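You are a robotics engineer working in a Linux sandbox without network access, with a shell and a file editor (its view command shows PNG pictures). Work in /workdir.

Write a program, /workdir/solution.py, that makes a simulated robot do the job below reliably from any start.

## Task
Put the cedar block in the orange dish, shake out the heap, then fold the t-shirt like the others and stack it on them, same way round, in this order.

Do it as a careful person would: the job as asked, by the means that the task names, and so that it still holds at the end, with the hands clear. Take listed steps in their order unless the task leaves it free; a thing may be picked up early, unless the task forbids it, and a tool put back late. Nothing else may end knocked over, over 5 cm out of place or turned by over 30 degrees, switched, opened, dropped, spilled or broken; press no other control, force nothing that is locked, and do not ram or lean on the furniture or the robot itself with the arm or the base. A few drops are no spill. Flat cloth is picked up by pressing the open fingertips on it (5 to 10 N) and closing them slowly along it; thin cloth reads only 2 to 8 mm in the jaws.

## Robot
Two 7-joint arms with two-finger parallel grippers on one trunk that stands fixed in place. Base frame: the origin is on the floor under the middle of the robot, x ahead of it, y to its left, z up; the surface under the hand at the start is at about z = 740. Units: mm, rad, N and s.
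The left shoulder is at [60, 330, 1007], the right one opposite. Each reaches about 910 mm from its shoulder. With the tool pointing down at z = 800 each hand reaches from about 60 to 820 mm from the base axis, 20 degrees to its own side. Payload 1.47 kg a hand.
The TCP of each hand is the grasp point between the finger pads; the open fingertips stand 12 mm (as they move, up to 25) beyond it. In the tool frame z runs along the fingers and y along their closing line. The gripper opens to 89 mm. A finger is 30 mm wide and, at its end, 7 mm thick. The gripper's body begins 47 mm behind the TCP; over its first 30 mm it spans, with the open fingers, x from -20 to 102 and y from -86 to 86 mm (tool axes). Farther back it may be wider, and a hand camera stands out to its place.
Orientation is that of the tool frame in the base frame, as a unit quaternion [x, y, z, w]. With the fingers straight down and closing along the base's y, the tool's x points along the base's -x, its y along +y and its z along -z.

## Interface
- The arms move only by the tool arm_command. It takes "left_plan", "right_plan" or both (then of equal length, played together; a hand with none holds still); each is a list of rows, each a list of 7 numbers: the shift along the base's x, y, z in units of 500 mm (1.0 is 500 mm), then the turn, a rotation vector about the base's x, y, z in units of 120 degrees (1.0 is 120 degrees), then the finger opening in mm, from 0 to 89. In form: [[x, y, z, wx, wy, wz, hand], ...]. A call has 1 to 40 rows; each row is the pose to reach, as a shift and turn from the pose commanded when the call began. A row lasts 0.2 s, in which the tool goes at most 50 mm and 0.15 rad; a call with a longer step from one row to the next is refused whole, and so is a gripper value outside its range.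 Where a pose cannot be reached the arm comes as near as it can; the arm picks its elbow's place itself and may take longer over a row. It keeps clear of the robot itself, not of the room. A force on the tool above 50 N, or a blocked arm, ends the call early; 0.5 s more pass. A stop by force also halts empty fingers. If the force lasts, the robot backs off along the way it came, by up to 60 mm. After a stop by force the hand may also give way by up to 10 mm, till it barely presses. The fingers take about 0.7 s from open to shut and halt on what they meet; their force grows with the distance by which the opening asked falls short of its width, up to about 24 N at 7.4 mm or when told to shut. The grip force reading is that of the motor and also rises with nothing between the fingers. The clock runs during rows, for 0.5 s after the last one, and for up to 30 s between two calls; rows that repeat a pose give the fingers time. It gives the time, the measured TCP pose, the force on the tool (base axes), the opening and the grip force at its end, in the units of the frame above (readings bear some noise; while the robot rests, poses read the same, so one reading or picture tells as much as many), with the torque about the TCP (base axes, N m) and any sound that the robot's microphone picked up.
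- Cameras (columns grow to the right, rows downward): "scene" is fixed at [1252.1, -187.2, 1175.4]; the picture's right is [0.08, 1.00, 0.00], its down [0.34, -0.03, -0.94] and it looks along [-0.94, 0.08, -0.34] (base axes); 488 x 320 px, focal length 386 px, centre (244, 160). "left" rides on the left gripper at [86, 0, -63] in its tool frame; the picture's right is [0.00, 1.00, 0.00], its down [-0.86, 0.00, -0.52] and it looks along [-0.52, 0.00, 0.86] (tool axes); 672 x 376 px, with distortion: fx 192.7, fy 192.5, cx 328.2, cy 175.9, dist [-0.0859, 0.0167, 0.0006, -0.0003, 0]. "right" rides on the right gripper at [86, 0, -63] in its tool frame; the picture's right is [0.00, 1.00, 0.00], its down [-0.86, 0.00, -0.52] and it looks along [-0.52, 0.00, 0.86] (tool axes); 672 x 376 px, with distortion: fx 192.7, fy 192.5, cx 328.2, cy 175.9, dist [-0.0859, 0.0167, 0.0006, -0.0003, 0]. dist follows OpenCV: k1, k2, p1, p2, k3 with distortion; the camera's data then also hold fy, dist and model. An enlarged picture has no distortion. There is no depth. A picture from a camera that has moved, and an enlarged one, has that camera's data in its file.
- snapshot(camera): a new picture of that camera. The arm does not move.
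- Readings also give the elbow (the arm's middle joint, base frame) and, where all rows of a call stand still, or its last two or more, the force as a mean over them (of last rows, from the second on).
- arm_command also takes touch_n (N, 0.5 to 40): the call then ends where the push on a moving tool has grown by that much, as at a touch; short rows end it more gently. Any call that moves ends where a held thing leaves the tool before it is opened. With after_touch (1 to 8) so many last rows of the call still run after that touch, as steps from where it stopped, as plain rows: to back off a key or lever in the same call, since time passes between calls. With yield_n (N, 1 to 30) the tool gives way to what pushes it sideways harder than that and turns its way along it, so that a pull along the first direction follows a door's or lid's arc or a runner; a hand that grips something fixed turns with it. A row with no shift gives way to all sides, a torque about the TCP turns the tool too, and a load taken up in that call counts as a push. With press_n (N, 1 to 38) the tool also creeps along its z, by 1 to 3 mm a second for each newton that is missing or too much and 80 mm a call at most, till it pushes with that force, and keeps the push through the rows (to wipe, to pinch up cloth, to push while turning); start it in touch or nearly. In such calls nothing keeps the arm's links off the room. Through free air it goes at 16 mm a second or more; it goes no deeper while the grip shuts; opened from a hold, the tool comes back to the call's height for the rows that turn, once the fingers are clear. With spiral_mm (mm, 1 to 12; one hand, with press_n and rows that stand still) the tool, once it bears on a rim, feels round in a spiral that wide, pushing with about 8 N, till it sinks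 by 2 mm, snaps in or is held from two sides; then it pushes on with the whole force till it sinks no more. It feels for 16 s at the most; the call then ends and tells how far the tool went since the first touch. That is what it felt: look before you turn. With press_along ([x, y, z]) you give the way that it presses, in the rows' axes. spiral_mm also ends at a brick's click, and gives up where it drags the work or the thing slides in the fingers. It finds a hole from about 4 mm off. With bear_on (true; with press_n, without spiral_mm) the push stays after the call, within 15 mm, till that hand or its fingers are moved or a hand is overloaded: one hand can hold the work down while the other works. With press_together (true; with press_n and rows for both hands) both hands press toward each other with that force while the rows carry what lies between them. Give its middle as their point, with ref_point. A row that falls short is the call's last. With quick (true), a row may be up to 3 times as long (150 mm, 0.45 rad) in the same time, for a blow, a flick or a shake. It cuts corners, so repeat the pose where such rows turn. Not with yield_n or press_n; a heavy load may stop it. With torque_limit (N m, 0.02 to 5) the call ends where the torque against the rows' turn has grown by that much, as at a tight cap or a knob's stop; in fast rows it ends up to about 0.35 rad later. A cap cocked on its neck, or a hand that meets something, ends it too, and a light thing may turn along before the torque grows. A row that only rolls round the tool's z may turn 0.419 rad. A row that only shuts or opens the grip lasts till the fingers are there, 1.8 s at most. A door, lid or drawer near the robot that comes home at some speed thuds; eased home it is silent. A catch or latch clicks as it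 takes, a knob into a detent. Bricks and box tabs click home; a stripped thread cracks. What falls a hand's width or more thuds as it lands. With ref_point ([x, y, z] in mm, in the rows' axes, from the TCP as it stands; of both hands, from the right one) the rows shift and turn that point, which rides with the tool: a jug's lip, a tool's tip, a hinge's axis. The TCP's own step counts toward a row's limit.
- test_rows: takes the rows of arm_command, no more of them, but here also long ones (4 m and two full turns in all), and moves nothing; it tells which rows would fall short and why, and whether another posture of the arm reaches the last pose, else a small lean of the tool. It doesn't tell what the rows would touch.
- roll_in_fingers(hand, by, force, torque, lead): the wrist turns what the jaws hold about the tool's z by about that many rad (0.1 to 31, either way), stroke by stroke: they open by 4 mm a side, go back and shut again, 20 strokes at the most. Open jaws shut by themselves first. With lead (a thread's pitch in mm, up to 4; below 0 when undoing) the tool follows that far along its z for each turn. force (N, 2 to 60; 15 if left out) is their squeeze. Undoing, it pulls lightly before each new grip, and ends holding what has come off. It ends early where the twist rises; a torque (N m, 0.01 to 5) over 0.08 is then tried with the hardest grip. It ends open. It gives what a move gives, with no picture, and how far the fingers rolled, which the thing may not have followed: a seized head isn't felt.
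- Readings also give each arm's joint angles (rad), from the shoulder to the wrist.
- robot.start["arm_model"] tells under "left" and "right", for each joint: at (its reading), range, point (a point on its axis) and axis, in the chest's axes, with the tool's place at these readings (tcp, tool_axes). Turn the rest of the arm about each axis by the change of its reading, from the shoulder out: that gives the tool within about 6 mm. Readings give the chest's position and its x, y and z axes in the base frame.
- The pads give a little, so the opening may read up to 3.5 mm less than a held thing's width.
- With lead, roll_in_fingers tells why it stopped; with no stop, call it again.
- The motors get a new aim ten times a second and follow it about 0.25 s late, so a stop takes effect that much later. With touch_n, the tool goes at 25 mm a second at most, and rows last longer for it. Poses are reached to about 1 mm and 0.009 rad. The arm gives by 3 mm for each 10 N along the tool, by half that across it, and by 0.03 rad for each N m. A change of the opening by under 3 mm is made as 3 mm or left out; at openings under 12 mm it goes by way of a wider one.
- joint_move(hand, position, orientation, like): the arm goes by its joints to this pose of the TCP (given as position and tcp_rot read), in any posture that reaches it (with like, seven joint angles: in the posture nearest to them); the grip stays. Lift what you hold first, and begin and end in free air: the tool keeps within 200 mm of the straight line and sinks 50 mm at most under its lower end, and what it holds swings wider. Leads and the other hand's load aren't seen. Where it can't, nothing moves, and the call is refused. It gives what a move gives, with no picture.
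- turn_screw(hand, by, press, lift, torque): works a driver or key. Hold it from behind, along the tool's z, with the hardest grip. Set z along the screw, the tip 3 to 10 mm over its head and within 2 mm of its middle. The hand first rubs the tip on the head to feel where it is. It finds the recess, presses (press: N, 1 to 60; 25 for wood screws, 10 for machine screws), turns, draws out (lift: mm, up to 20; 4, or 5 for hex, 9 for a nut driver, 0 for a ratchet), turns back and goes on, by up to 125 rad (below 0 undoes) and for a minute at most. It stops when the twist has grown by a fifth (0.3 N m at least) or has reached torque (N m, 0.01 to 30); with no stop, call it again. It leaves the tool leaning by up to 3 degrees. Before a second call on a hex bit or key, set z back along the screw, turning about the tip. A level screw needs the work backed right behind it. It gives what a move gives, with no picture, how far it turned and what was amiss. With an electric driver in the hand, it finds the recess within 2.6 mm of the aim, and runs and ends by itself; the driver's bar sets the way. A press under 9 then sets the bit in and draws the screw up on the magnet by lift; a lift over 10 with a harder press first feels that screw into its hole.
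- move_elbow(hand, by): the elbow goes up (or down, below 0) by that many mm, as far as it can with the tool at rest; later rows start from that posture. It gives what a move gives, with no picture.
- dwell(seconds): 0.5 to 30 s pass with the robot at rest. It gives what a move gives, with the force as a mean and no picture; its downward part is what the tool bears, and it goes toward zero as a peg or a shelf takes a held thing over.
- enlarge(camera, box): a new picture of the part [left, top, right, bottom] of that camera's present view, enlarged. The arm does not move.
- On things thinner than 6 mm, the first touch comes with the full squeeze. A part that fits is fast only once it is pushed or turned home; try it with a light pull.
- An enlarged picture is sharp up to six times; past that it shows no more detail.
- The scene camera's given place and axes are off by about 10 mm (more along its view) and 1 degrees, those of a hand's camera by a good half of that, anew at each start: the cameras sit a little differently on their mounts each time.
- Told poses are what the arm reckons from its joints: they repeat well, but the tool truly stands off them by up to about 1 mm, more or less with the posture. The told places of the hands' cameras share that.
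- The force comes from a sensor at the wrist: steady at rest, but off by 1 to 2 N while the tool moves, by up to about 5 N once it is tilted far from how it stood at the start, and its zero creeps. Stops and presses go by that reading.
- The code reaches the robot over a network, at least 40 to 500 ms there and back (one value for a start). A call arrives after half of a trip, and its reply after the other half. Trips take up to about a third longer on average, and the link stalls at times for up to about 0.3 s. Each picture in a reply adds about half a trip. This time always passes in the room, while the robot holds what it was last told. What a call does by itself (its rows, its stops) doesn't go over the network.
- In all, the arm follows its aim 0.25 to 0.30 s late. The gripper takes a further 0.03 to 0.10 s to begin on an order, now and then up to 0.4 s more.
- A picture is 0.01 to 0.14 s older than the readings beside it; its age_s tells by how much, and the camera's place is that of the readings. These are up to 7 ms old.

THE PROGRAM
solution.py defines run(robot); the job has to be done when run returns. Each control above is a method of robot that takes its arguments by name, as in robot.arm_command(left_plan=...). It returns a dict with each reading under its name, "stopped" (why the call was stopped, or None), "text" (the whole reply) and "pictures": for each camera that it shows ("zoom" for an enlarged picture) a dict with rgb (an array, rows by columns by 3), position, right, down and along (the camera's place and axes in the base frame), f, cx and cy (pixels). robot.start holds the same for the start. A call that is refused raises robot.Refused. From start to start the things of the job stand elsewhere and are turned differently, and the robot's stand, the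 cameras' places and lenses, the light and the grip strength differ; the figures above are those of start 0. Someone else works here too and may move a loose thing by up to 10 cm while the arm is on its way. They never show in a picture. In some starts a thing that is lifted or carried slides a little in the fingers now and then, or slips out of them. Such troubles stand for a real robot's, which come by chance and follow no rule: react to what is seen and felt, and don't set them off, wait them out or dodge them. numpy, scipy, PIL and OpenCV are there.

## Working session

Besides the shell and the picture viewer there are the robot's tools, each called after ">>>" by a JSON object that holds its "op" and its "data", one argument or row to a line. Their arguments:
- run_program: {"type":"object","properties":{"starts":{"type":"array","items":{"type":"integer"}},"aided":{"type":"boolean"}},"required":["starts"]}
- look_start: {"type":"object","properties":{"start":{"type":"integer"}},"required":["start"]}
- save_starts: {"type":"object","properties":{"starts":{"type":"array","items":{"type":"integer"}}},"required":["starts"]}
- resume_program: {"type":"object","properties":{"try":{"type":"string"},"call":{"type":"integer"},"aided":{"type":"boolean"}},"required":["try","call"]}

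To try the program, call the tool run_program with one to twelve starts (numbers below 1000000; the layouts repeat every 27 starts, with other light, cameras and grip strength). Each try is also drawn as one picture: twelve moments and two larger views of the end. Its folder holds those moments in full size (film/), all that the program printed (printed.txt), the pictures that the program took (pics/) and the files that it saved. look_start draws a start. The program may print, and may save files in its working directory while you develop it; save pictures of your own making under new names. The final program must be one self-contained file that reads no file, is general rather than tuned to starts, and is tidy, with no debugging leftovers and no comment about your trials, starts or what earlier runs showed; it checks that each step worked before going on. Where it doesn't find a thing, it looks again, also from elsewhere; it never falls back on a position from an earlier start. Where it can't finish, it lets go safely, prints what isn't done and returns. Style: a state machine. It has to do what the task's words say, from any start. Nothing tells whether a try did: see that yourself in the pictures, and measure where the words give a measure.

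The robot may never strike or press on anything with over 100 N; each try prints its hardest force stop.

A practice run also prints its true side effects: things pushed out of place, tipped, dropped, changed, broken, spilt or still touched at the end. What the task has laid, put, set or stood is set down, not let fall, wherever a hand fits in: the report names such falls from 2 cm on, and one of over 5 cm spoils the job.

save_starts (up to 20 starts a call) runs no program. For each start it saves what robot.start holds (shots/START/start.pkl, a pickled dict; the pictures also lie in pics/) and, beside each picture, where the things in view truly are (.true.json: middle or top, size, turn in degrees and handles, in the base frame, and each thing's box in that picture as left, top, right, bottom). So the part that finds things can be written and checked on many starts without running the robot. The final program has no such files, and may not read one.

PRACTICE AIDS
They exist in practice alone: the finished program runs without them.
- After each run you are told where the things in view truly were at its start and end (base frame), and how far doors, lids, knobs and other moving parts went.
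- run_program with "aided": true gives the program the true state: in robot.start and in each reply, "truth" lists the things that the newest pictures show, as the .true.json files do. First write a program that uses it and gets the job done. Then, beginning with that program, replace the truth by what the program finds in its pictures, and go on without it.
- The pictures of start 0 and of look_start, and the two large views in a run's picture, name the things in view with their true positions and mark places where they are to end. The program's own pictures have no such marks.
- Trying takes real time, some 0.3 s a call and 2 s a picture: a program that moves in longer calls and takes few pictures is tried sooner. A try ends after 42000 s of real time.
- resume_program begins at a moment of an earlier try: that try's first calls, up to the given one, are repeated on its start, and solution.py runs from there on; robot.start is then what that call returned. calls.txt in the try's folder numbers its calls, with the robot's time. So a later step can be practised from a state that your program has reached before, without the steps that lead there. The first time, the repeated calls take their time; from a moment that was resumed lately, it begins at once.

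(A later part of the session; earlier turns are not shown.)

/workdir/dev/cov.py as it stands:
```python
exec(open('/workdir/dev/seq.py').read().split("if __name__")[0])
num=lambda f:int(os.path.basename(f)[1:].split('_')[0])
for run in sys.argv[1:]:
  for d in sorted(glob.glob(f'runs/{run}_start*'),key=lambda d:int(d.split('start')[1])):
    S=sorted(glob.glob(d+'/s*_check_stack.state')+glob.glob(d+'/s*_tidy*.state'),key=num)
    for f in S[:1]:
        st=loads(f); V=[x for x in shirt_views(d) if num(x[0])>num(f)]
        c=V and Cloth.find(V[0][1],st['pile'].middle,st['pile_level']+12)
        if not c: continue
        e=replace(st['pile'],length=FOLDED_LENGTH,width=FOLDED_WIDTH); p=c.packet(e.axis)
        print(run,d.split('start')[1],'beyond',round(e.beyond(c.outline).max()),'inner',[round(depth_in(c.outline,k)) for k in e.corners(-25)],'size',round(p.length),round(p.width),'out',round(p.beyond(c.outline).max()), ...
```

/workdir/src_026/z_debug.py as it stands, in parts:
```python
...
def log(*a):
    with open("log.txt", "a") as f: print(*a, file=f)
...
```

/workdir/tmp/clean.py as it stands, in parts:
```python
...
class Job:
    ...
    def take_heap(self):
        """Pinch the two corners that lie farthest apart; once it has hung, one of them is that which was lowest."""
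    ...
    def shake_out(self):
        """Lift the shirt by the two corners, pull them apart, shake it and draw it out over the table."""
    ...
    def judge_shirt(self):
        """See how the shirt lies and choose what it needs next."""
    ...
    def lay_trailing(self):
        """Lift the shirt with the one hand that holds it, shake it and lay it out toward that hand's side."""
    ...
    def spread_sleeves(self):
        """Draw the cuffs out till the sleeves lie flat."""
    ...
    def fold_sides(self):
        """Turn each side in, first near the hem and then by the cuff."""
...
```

>>> {"op": "run_program", "data": {
  "starts": [147,148,149,150,151,152,153,154,155,156,157,158],
  "aided": true
}}

```text
start 147: the program ran to its end; ended at 864 s after 331 calls; force stops 0; side effects: none; picture: runs/026_start147/film.png
truly, at the start (base frame, mm): cedar block middle [420.0, -447.0, 796.0], turned -179.0 degrees; orange dish top [623.0, -451.0, 743.0], turned -91.0 degrees; pink daisy t-shirt middle [671.0, 193.0, 772.0], its own corners (two of the hem, then the upper outer ends) [[647.0, 117.0, 741.0], [666.0, 188.0, 741.0], [781.0, 203.0, 741.0], [580.0, 170.0, 741.0]], the middle of its top edge [723.0, 263.0, 745.0], 20% lying open; folded teal t-shirt middle [419.0, -446.0, 776.0], turned -88.0 degrees; folded yellow t-shirt middle [418.0, -441.0, 755.0], turned -90.0 degrees; shirt tray middle [416.0, -443.0, 744.0], turned -89.0 degrees
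truly, at the end (base frame, mm): cedar block middle [622.0, -453.0, 754.0], turned 90.0 degrees; orange dish top [623.0, -451.0, 743.0], turned -91.0 degrees; pink daisy t-shirt middle [413.0, -451.0, 801.0], its own corners (two of the hem, then the upper outer ends) [[502.0, -414.0, 792.0], [485.0, -502.0, 801.0], [427.0, -408.0, 800.0], [473.0, -471.0, 802.0]], the middle of its top edge [530.0, -429.0, 788.0], 29% lying open; folded teal t-shirt middle [420.0, -449.0, 776.0], turned -82.0 degrees; folded yellow t-shirt middle [420.0, -441.0, 755.0], turned -85.0 degrees; shirt tray middle [417.0, -446.0, 744.0], turned -84.0 degrees
Stopped: time cap
Done.

start 148: the program ran to its end; ended at 732 s after 304 calls; force stops 0; side effects: none; picture: runs/026_start148/film.png
truly, at the start (base frame, mm): cedar block middle [363.0, -434.0, 796.0], turned -175.0 degrees; orange dish top [567.0, -404.0, 743.0], turned -87.0 degrees; pink daisy t-shirt middle [567.0, 263.0, 772.0], its own corners (two of the hem, then the upper outer ends) [[588.0, 186.0, 741.0], [565.0, 255.0, 741.0], [653.0, 332.0, 741.0], [504.0, 193.0, 741.0]], the middle of its top edge [572.0, 349.0, 745.0], 20% lying open; folded teal t-shirt middle [362.0, -433.0, 776.0], turned -83.0 degrees; folded yellow t-shirt middle [362.0, -426.0, 755.0], turned -86.0 degrees; shirt tray middle [359.0, -431.0, 744.0], turned -85.0 degrees; orange dish middle [567.0, -404.0, 748.0], turned -87.0 degrees
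truly, at the end (base frame, mm): cedar block middle [567.0, -407.0, 754.0], turned 93.0 degrees; orange dish top [567.0, -404.0, 743.0], turned -87.0 degrees; pink daisy t-shirt middle [484.0, 14.0, 746.0], its own corners (two of the hem, then the upper outer ends) [[276.0, -154.0, 751.0], [263.0, 158.0, 745.0], [610.0, 191.0, 741.0], [572.0, -139.0, 741.0]], the middle of its top edge [685.0, 23.0, 743.0], 86% lying open; folded teal t-shirt middle [362.0, -433.0, 776.0], turned -83.0 degrees; folded yellow t-shirt middle [362.0, -426.0, 755.0], turned -86.0 degrees; shirt tray middle [359.0, -431.0, 744.0], turned -85.0 degrees
Stopped: time cap
Not done: folding the t-shirt, stacking the t-shirt

start 149: the program ran to its end; ended at 625 s after 279 calls; force stops 0; side effects: none; picture: runs/026_start149/film.png
truly, at the start (base frame, mm): cedar block middle [501.0, -235.0, 796.0], turned -171.0 degrees; orange dish top [718.0, -229.0, 743.0], turned -88.0 degrees; pink daisy t-shirt middle [789.0, 447.0, 772.0], its own corners (two of the hem, then the upper outer ends) [[800.0, 369.0, 741.0], [786.0, 440.0, 741.0], [884.0, 504.0, 741.0], [717.0, 386.0, 741.0]], the middle of its top edge [805.0, 533.0, 745.0], 20% lying open; folded teal t-shirt middle [500.0, -234.0, 776.0], turned -80.0 degrees; folded yellow t-shirt middle [500.0, -224.0, 755.0], turned -83.0 degrees; shirt tray middle [497.0, -231.0, 744.0], turned -81.0 degrees
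truly, at the end (base frame, mm): cedar block middle [720.0, -233.0, 754.0], turned -88.0 degrees; orange dish top [718.0, -229.0, 743.0], turned -88.0 degrees; pink daisy t-shirt middle [585.0, 162.0, 748.0], its own corners (two of the hem, then the upper outer ends) [[373.0, 14.0, 758.0], [372.0, 302.0, 752.0], [699.0, 351.0, 749.0], [696.0, -18.0, 760.0]], the middle of its top edge [789.0, 167.0, 742.0], 85% lying open
Stopped: time cap
Not done: folding the t-shirt, stacking the t-shirt

start 150: the program ran to its end; ended at 748 s after 332 calls; force stops 0; side effects: none; picture: runs/026_start150/film.png
truly, at the start (base frame, mm): cedar block middle [400.0, -684.0, 796.0], turned -174.0 degrees; orange dish top [609.0, -653.0, 743.0], turned -93.0 degrees; pink daisy t-shirt middle [679.0, 7.0, 772.0], its own corners (two of the hem, then the upper outer ends) [[680.0, -72.0, 741.0], [675.0, 0.0, 741.0], [779.0, 52.0, 741.0], [600.0, -45.0, 741.0]], the middle of its top edge [705.0, 90.0, 745.0], 20% lying open; folded teal t-shirt middle [399.0, -683.0, 776.0], turned -83.0 degrees; folded yellow t-shirt middle [399.0, -676.0, 755.0], turned -86.0 degrees; shirt tray middle [395.0, -681.0, 744.0], turned -84.0 degrees
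truly, at the end (base frame, mm): cedar block middle [611.0, -652.0, 754.0], turned 87.0 degrees; orange dish top [609.0, -653.0, 743.0], turned -93.0 degrees; pink daisy t-shirt middle [390.0, -688.0, 801.0], its own corners (two of the hem, then the upper outer ends) [[478.0, -656.0, 802.0], [502.0, -701.0, 796.0], [421.0, -658.0, 801.0], [397.0, -692.0, 816.0]], the middle of its top edge [488.0, -649.0, 798.0], 27% lying open; folded teal t-shirt middle [399.0, -683.0, 776.0], turned -79.0 degrees; folded yellow t-shirt middle [398.0, -674.0, 755.0], turned -81.0 degrees; shirt tray middle [396.0, -681.0, 744.0], turned -80.0 degrees
Done.

start 151: the program ran to its end; ended at 555 s after 267 calls; force stops 0; side effects: none; picture: runs/026_start151/film.png
truly, at the start (base frame, mm): cedar block middle [409.0, -377.0, 796.0], turned -178.0 degrees; orange dish top [620.0, -320.0, 743.0], turned -96.0 degrees; pink daisy t-shirt middle [710.0, 332.0, 772.0], its own corners (two of the hem, then the upper outer ends) [[741.0, 259.0, 741.0], [709.0, 325.0, 741.0], [787.0, 412.0, 741.0], [656.0, 255.0, 741.0]], the middle of its top edge [703.0, 419.0, 745.0], 20% lying open; folded teal t-shirt middle [408.0, -376.0, 776.0], turned -87.0 degrees; folded yellow t-shirt middle [408.0, -371.0, 755.0], turned -90.0 degrees; shirt tray middle [405.0, -373.0, 744.0], turned -88.0 degrees; orange dish middle [620.0, -320.0, 748.0], turned -96.0 degrees
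truly, at the end (base frame, mm): cedar block middle [622.0, -323.0, 754.0], turned -96.0 degrees; orange dish top [620.0, -320.0, 743.0], turned -96.0 degrees; pink daisy t-shirt middle [393.0, -379.0, 802.0], its own corners (two of the hem, then the upper outer ends) [[502.0, -339.0, 794.0], [456.0, -434.0, 791.0], [409.0, -361.0, 791.0], [422.0, -390.0, 808.0]], the middle of its top edge [505.0, -368.0, 789.0], 27% lying open; folded teal t-shirt middle [408.0, -376.0, 776.0], turned -87.0 degrees; folded yellow t-shirt middle [408.0, -371.0, 755.0], turned -89.0 degrees
Done.

start 152: the program ran to its end; ended at 803 s after 365 calls; force stops 0; side effects: none; picture: runs/026_start152/film.png
truly, at the start (base frame, mm): cedar block middle [466.0, -400.0, 796.0], turned 178.0 degrees; orange dish top [664.0, -379.0, 743.0], turned -90.0 degrees; pink daisy t-shirt middle [665.0, 258.0, 772.0], its own corners (two of the hem, then the upper outer ends) [[642.0, 182.0, 741.0], [660.0, 253.0, 741.0], [775.0, 270.0, 741.0], [574.0, 233.0, 741.0]], the middle of its top edge [716.0, 328.0, 745.0], 20% lying open; folded teal t-shirt middle [465.0, -399.0, 776.0], turned -90.0 degrees; folded yellow t-shirt middle [463.0, -397.0, 755.0], turned -93.0 degrees; shirt tray middle [462.0, -396.0, 744.0], turned -92.0 degrees; orange dish middle [664.0, -379.0, 748.0], turned -90.0 degrees
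truly, at the end (base frame, mm): cedar block middle [666.0, -381.0, 754.0], turned 90.0 degrees; orange dish top [664.0, -379.0, 743.0], turned -90.0 degrees; pink daisy t-shirt middle [541.0, -3.0, 747.0], its own corners (two of the hem, then the upper outer ends) [[328.0, 145.0, 751.0], [319.0, -135.0, 749.0], [618.0, -160.0, 741.0], [622.0, 163.0, 741.0]], the middle of its top edge [732.0, -18.0, 742.0], 83% lying open; folded teal t-shirt middle [465.0, -399.0, 776.0], turned -90.0 degrees; folded yellow t-shirt middle [463.0, -397.0, 755.0], turned -93.0 degrees
Stopped: time cap
Not done: shaking out the heap, folding the t-shirt, stacking the t-shirt

start 153: the program ran to its end; ended at 636 s after 276 calls; force stops 0; side effects: none; picture: runs/026_start153/film.png
truly, at the start (base frame, mm): cedar block middle [435.0, -362.0, 796.0], turned 179.0 degrees; orange dish top [657.0, -426.0, 743.0], turned -92.0 degrees; pink daisy t-shirt middle [634.0, 297.0, 772.0], its own corners (two of the hem, then the upper outer ends) [[636.0, 218.0, 741.0], [630.0, 290.0, 741.0], [734.0, 343.0, 741.0], [555.0, 244.0, 741.0]], the middle of its top edge [659.0, 380.0, 745.0], 21% lying open; folded teal t-shirt middle [433.0, -361.0, 776.0], turned -89.0 degrees; folded yellow t-shirt middle [432.0, -358.0, 755.0], turned -92.0 degrees; shirt tray middle [430.0, -358.0, 744.0], turned -91.0 degrees
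truly, at the end (base frame, mm): cedar block middle [659.0, -424.0, 754.0], turned 88.0 degrees; orange dish top [657.0, -426.0, 743.0], turned -92.0 degrees; pink daisy t-shirt middle [426.0, -359.0, 801.0], its own corners (two of the hem, then the upper outer ends) [[528.0, -305.0, 792.0], [492.0, -411.0, 799.0], [454.0, -337.0, 792.0], [488.0, -395.0, 812.0]], the middle of its top edge [543.0, -355.0, 788.0], 30% lying open; folded teal t-shirt middle [433.0, -361.0, 776.0], turned -89.0 degrees
Done.

start 154: the program ran to its end; ended at 418 s after 215 calls; force stops 0; side effects: none; picture: runs/026_start154/film.png
truly, at the start (base frame, mm): cedar block middle [408.0, -375.0, 796.0], turned 176.0 degrees; orange dish top [620.0, -415.0, 743.0], turned -80.0 degrees; pink daisy t-shirt middle [587.0, 274.0, 772.0], its own corners (two of the hem, then the upper outer ends) [[579.0, 195.0, 741.0], [583.0, 268.0, 741.0], [693.0, 307.0, 741.0], [503.0, 232.0, 741.0]], the middle of its top edge [623.0, 353.0, 745.0], 20% lying open; folded teal t-shirt middle [407.0, -374.0, 776.0], turned -92.0 degrees; folded yellow t-shirt middle [405.0, -374.0, 755.0], turned -95.0 degrees; shirt tray middle [404.0, -371.0, 744.0], turned -94.0 degrees; orange dish middle [620.0, -415.0, 748.0], turned -80.0 degrees
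truly, at the end (base frame, mm): cedar block middle [623.0, -416.0, 754.0], turned 100.0 degrees; orange dish top [620.0, -415.0, 743.0], turned -80.0 degrees; pink daisy t-shirt middle [402.0, -379.0, 800.0], its own corners (two of the hem, then the upper outer ends) [[503.0, -323.0, 798.0], [471.0, -408.0, 803.0], [444.0, -354.0, 795.0], [414.0, -397.0, 802.0]], the middle of its top edge [512.0, -368.0, 793.0], 29% lying open; folded teal t-shirt middle [406.0, -378.0, 776.0], turned -88.0 degrees; folded yellow t-shirt middle [405.0, -374.0, 755.0], turned -90.0 degrees
Done.

start 155: the program ran to its end; ended at 806 s after 338 calls; force stops 0; side effects: none; picture: runs/026_start155/film.png
truly, at the start (base frame, mm): cedar block middle [471.0, -371.0, 796.0], turned -179.0 degrees; orange dish top [665.0, -330.0, 743.0], turned -90.0 degrees; pink daisy t-shirt middle [637.0, 335.0, 772.0], its own corners (two of the hem, then the upper outer ends) [[641.0, 256.0, 741.0], [633.0, 328.0, 741.0], [736.0, 384.0, 741.0], [560.0, 280.0, 741.0]], the middle of its top edge [660.0, 419.0, 745.0], 21% lying open; folded teal t-shirt middle [469.0, -370.0, 776.0], turned -87.0 degrees; folded yellow t-shirt middle [469.0, -366.0, 755.0], turned -90.0 degrees; shirt tray middle [467.0, -367.0, 744.0], turned -89.0 degrees; orange dish middle [665.0, -330.0, 748.0], turned -90.0 degrees
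truly, at the end (base frame, mm): cedar block middle [665.0, -331.0, 754.0], turned 90.0 degrees; orange dish top [665.0, -330.0, 743.0], turned -90.0 degrees; pink daisy t-shirt middle [531.0, 22.0, 746.0], its own corners (two of the hem, then the upper outer ends) [[311.0, -136.0, 753.0], [312.0, 169.0, 755.0], [651.0, 199.0, 741.0], [647.0, -145.0, 741.0]], the middle of its top edge [732.0, 19.0, 742.0], 88% lying open; folded teal t-shirt middle [469.0, -370.0, 776.0], turned -87.0 degrees
Stopped: time cap
Not done: folding the t-shirt, stacking the t-shirt

start 156: the program ran to its end; ended at 733 s after 298 calls; force stops 0; side effects: none; picture: runs/026_start156/film.png
truly, at the start (base frame, mm): cedar block middle [438.0, -454.0, 796.0], turned 178.0 degrees; orange dish top [659.0, -447.0, 743.0], turned -104.0 degrees; pink daisy t-shirt middle [691.0, 184.0, 772.0], its own corners (two of the hem, then the upper outer ends) [[711.0, 107.0, 741.0], [689.0, 176.0, 741.0], [778.0, 252.0, 741.0], [627.0, 115.0, 741.0]], the middle of its top edge [697.0, 270.0, 745.0], 21% lying open; folded teal t-shirt middle [436.0, -453.0, 776.0], turned -91.0 degrees; folded yellow t-shirt middle [435.0, -451.0, 755.0], turned -94.0 degrees; shirt tray middle [434.0, -449.0, 744.0], turned -92.0 degrees
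truly, at the end (base frame, mm): cedar block middle [659.0, -448.0, 754.0], turned -104.0 degrees; orange dish top [659.0, -447.0, 743.0], turned -104.0 degrees; pink daisy t-shirt middle [530.0, 106.0, 745.0], its own corners (two of the hem, then the upper outer ends) [[312.0, -53.0, 747.0], [315.0, 258.0, 753.0], [639.0, 338.0, 741.0], [625.0, -41.0, 750.0]], the middle of its top edge [729.0, 99.0, 742.0], 91% lying open; folded teal t-shirt middle [437.0, -454.0, 776.0], turned -87.0 degrees; folded yellow t-shirt middle [436.0, -450.0, 755.0], turned -90.0 degrees; shirt tray middle [434.0, -451.0, 744.0], turned -89.0 degrees
Stopped: time cap
Not done: folding the t-shirt, stacking the t-shirt

start 157: the program ran to its end; ended at 805 s after 379 calls; force stops 0; side effects: none; picture: runs/026_start157/film.png
truly, at the start (base frame, mm): cedar block middle [336.0, -17.0, 796.0], turned 179.0 degrees; orange dish top [554.0, 0.0, 743.0], turned -81.0 degrees; pink daisy t-shirt middle [617.0, 714.0, 772.0], its own corners (two of the hem, then the upper outer ends) [[618.0, 635.0, 741.0], [613.0, 708.0, 741.0], [718.0, 758.0, 741.0], [537.0, 663.0, 741.0]], the middle of its top edge [644.0, 797.0, 745.0], 21% lying open; folded teal t-shirt middle [335.0, -16.0, 776.0], turned -90.0 degrees; orange dish middle [554.0, 0.0, 748.0], turned -81.0 degrees; folded yellow t-shirt middle [333.0, -13.0, 755.0], turned -92.0 degrees; shirt tray middle [332.0, -13.0, 744.0], turned -91.0 degrees
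truly, at the end (base frame, mm): cedar block middle [554.0, 1.0, 754.0], turned 100.0 degrees; orange dish top [554.0, 0.0, 743.0], turned -81.0 degrees; pink daisy t-shirt middle [435.0, 434.0, 754.0], its own corners (two of the hem, then the upper outer ends) [[345.0, 480.0, 742.0], [393.0, 656.0, 742.0], [435.0, 367.0, 757.0], [397.0, 307.0, 741.0]], the middle of its top edge [529.0, 252.0, 759.0], 45% lying open
Stopped: time cap
Not done: shaking out the heap, folding the t-shirt, stacking the t-shirt

start 158: the program ran to its end; ended at 480 s after 232 calls; force stops 0; side effects: none; picture: runs/026_start158/film.png
truly, at the start (base frame, mm): cedar block middle [400.0, -453.0, 796.0], turned -177.0 degrees; orange dish top [623.0, -439.0, 743.0], turned -90.0 degrees; pink daisy t-shirt middle [623.0, 222.0, 772.0], its own corners (two of the hem, then the upper outer ends) [[628.0, 143.0, 741.0], [619.0, 215.0, 741.0], [721.0, 272.0, 741.0], [546.0, 166.0, 741.0]], the middle of its top edge [645.0, 306.0, 745.0], 21% lying open; folded teal t-shirt middle [399.0, -452.0, 776.0], turned -86.0 degrees; folded yellow t-shirt middle [399.0, -446.0, 755.0], turned -89.0 degrees; shirt tray middle [396.0, -449.0, 744.0], turned -87.0 degrees
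truly, at the end (base frame, mm): cedar block middle [626.0, -436.0, 754.0], turned 91.0 degrees; orange dish top [623.0, -439.0, 743.0], turned -90.0 degrees; pink daisy t-shirt middle [386.0, -456.0, 802.0], its own corners (two of the hem, then the upper outer ends) [[482.0, -396.0, 793.0], [470.0, -508.0, 793.0], [396.0, -418.0, 794.0], [412.0, -492.0, 814.0]], the middle of its top edge [498.0, -429.0, 788.0], 27% lying open; folded teal t-shirt middle [404.0, -450.0, 776.0], turned -82.0 degrees; folded yellow t-shirt middle [404.0, -442.0, 755.0], turned -84.0 degrees; shirt tray middle [401.0, -448.0, 744.0], turned -83.0 degrees
Done.
```

```bash
cd /workdir; cat > dev/st.sh <<'EOF'
#!/bin/bash
# usage: st.sh run starts... : the states in short
r=$1; shift
for s in "$@"; do echo -n "$s: "; grep -h -E "^==|TEST|view v[0-9]+_judge" runs/${r}_start$s/log.txt | sed -E 's/^== //; s/ R[0-9]+ calls=.*//; s/ t=/@/; s/\.[0-9]$//; s/^ *view (v[0-9]+).*/[\1]/; s/judge_shirt@[0-9]+//; s/^ *TEST /!/; s/ ; verdict was /~/; s/(survey|find_block|move_block)@[0-9]+//; s/take_heap@[0-9]+/take/; s/spread_sleeves@[0-9]+/sp/; s/fold_sides@[0-9]+/fs/; s/lay_trailing@[0-9]+/trail/; s/shake_out@[0-9]+/shake/' | tr '\n' ' ' | tr -s ' '; echo; done
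EOF
chmod +x dev/st.sh; dev/st.sh 026 $(seq 147 158); for s in $(seq 147 158); do echo $s $(grep -h packet runs/026_start$s/log.txt | sed -E 's/.*\] //' | tr '\n' ';'); done; python3 dev/slv.py 026; python3 dev/cov.py 026
```

```text
147:  take shake [v25] lay_flat@130 [v28] sp !lay_flat~spread_sleeves lay_flat@189 [v33] sp sp sp sp fs fs fs fs fs fold_in_half@362 line_up@389 loosen@402 trail [v58] rehang@443 trail [v62] take shake [v67] take shake [v72] lay_flat@566 [v75] sp sp fs fs fs fs fs fold_in_half@712 line_up@737 line_up@764 line_up@791 stack@801 check_stack@828 !loosen~None loosen@835 return_tray@839 return_tray@861 
148:  take shake [v25] lay_flat@102 trail [v29] take shake [v34] take shake [v39] lay_flat@227 [v42] take shake [v47] take shake [v52] take shake [v57] rehang@374 trail [v61] take shake trail [v67] take shake [v72] take shake [v77] take shake [v82] rehang@574 trail [v86] take shake [v91] take shake [v96] lay_flat@693 [v99] sp return_tray@731 
149:  take take shake [v27] lay_flat@116 [v30] sp sp fs fs fs fs fs fold_in_half@240 line_up@261 line_up@286 stack@296 check_stack@319 !loosen~None loosen@323 trail [v57] lay_flat@359 [v60] take shake [v65] take shake [v70] lay_flat@454 [v73] swap_sides@487 trail [v77] take shake [v82] take shake [v87] lay_flat@590 [v90] sp return_tray@625 
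150:  take shake [v25] lay_flat@101 [v28] sp !lay_flat~spread_sleeves lay_flat@144 [v33] sp sp fs fs fs fs fs fold_in_half@277 line_up@298 !loosen~loosen loosen@307 trail [v54] rehang@348 trail [v58] take shake [v63] take shake [v68] lay_flat@446 [v71] sp sp sp sp fs fs fs fs fs fold_in_half@604 line_up@627 line_up@653 line_up@687 stack@696 check_stack@718 return_tray@725 return_tray@746 
151:  take take shake [v27] lay_flat@109 [v30] sp sp fs fs fs fs fs fold_in_half@229 line_up@245 !loosen~line_up loosen@272 trail [v51] rehang@305 trail [v55] take shake [v60] lay_flat@361 [v63] sp sp fs fs fs fs fs fold_in_half@470 line_up@492 line_up@517 stack@526 check_stack@547 return_tray@555 
152:  take shake [v25] lay_flat@91 [v28] !swap_sides~spread_sleeves swap_sides@126 trail [v32] take shake [v37] take shake [v42] lay_flat@216 [v45] swap_sides@247 trail [v49] take shake [v54] take shake [v59] take shake [v64] rehang@388 trail [v68] take shake [v73] take shake [v78] lay_flat@477 [v81] swap_sides@506 trail [v85] take shake [v90] take shake [v95] take shake [v100] rehang@645 trail [v104] take take shake [v111] take shake [v116] lay_flat@766 [v119] swap_sides@799 return_tray@802 
153:  take shake [v25] lay_flat@106 [v28] !swap_sides~spread_sleeves swap_sides@147 trail [v32] take shake [v37] take shake [v42] lay_flat@244 [v45] swap_sides@277 trail [v49] take shake [v54] take shake [v59] lay_flat@378 [v62] sp sp sp sp fs fs fs fs fs fold_in_half@540 line_up@563 line_up@589 stack@604 check_stack@628 return_tray@636 
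154:  take shake [v25] lay_flat@92 !DROP right trail [v29] take shake [v34] take shake [v39] lay_flat@205 [v42] sp sp fs fs fs fs fs fold_in_half@310 line_up@325 line_up@347 line_up@366 stack@373 check_stack@393 return_tray@400 return_tray@416 
155:  take shake [v25] lay_flat@106 [v28] take shake [v33] lay_flat@179 [v36] sp sp fs fs fs fs fs fold_in_half@312 !DROP left trail [v52] rehang@357 trail [v56] take shake [v61] take shake trail [v67] take shake [v72] take shake [v77] rehang@540 trail [v81] take shake [v86] take shake [v91] lay_flat@634 [v94] swap_sides@664 trail [v98] take shake [v103] take shake [v108] lay_flat@769 [v111] sp return_tray@805 
156:  take shake [v25] lay_flat@115 [v28] sp sp fs fs fs fs fs fold_in_half@253 line_up@274 line_up@299 line_up@324 stack@333 !DROP right trail [v54] rehang@372 trail [v58] take shake [v63] take shake [v68] lay_flat@476 [v71] lay_flat@514 [v74] take shake [v79] take shake [v84] lay_flat@636 [v87] sp sp sp return_tray@713 return_tray@729 
157:  take take shake [v27] !loosen~lay_flat loosen@132 trail [v32] rehang@161 trail [v36] take shake [v41] take shake [v46] take shake trail [v52] take shake [v57] rehang@335 trail [v61] take shake [v66] take take shake [v73] take shake [v78] rehang@476 trail [v82] take shake [v87] take shake [v92] lay_flat@563 [v95] sp [v99] lay_flat@613 [v102] sp sp sp sp fs fs fs fs fs fold_in_half@758 trail [v122] rehang@803 return_tray@805 
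158:  take shake [v25] !loosen~lay_flat loosen@94 trail [v30] rehang@132 trail [v34] take shake [v39] take shake [v44] lay_flat@240 [v47] sp sp fs fs fs fs fs fold_in_half@360 line_up@378 line_up@402 line_up@425 stack@431 check_stack@453 return_tray@460 return_tray@477 
147 8.3 201 196 out 35;-1.7 227 181 out 3;169.0 224 180 out 4;169.0 225 182 out 4;1.3 236 199 out 10;
148
149 1.8 219 186 out 7;-174.5 221 184 out 5;9.3 226 190 out 9;
150 35.1 184 179 out 53;-2.5 212 185 out 4;173.5 213 185 out 4;173.7 213 185 out 4;8.4 217 197 out 5;
151 1.1 217 177 out 7;2.1 219 188 out 5;-175.7 222 190 out 2;0.4 222 202 out 5;
152
153 -1.3 221 190 out 2;174.2 223 189 out 3;-2.6 229 201 out 6;
154 0.2 216 185 out 6;-175.6 217 185 out 4;-175.6 216 186 out 4;-0.7 224 198 out 4;
155
156 -1.2 224 180 out 9;173.1 227 180 out 3;173.1 226 180 out 3;
157
158 2.6 221 187 out 4;-171.6 222 184 out 4;-171.6 221 184 out 4;4.5 220 188 out 9;
026  147 rubs3 | cuff 80 low(262,206) miss 22 area 59 ->  92  76  74  72 | cuff 73 low(255,197) miss  2 area 50 ->  84  87  92  96
026  147 rubs1 | cuff 85 low(259,203) miss  8 area 56 ->  81  92  87  88 | cuff 66 low(260,207) miss 13 area 38 ->  82  78  85  90
026  149 rubs1 | cuff 88 low(255,188) miss  7 area 57 ->  96 100  94  90 | cuff 75 low(258,200) miss 15 area 37 ->  83  95  93  88
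026  150 rubs1 | cuff 79 low(256,201) miss  9 area 54 ->  88  77  76  83 | cuff 76 low(255,207) miss  4 area 50 ->  74  88  92  92
026  150 rubs3 | cuff 88 low(239,203) miss 21 area 70 ->  90  83  92  93 | cuff 88 low(255,168) miss 45 area 19 ->  83  98  96  84
026  151 rubs1 | cuff 79 low(255,199) miss  8 area 48 ->  90  88  79  86 | cuff 72 low(254,204) miss  2 area 50 ->  78  86  86  88
026  151 rubs1 | cuff 67 low(258,203) miss  6 area 43 ->  99 101  97  94 | cuff 85 low(261,206) miss 10 area 58 ->  81  90  90  92
026  153 rubs3 | cuff 88 low(258,205) miss  5 area 66 ->  95 105 102  95 | cuff 77 low(254,206) miss 10 area 49 ->  83  90  87  91
026  154 rubs1 | cuff 88 low(261,202) miss  9 area 61 ->  94  96  90  88 | cuff 71 low(256,203) miss  9 area 42 ->  88  96  94  89
026  155 rubs1 | cuff 86 low(258,206) miss  5 area 63 ->  94  93  90  84 | cuff 82 low(256,206) miss 13 area 52 ->  79  90  90  88
026  156 rubs1 | cuff 78 low(261,203) miss  8 area 61 ->  89  96  93  86 | cuff 86 low(253,199) miss 11 area 54 ->  89  93  93  85
026  157 rubs3 | cuff 88 low(264,177) miss 35 area 39 ->  96 105  92  80 | cuff 88 low(242,198) miss 18 area 71 ->  86  99  99  99
026  158 rubs1 | cuff 88 low(253,201) miss  9 area 61 ->  91  95  90  89 | cuff 88 low(257,207) miss 12 area 54 ->  94  94  93  85
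026 147 beyond 12 inner [24, 17, 22, 13] size 236 199 out 10 collar v 5 neat True covers True
026 149 beyond 10 inner [2, -4, 27, 28] size 226 190 out 9 collar v 6 neat True covers True
026 150 beyond 13 inner [12, 9, 13, 17] size 217 197 out 5 collar v -12 neat True covers True
026 151 beyond 11 inner [9, 5, 26, 15] size 222 202 out 5 collar v 3 neat True covers True
026 153 beyond 11 inner [25, 12, 23, 11] size 229 201 out 6 collar v 3 neat True covers True
026 154 beyond 12 inner [23, 14, 15, 13] size 224 198 out 4 collar v 6 neat True covers True
026 158 beyond 9 inner [9, 1, 25, 21] size 220 188 out 9 collar v 5 neat True covers True
```

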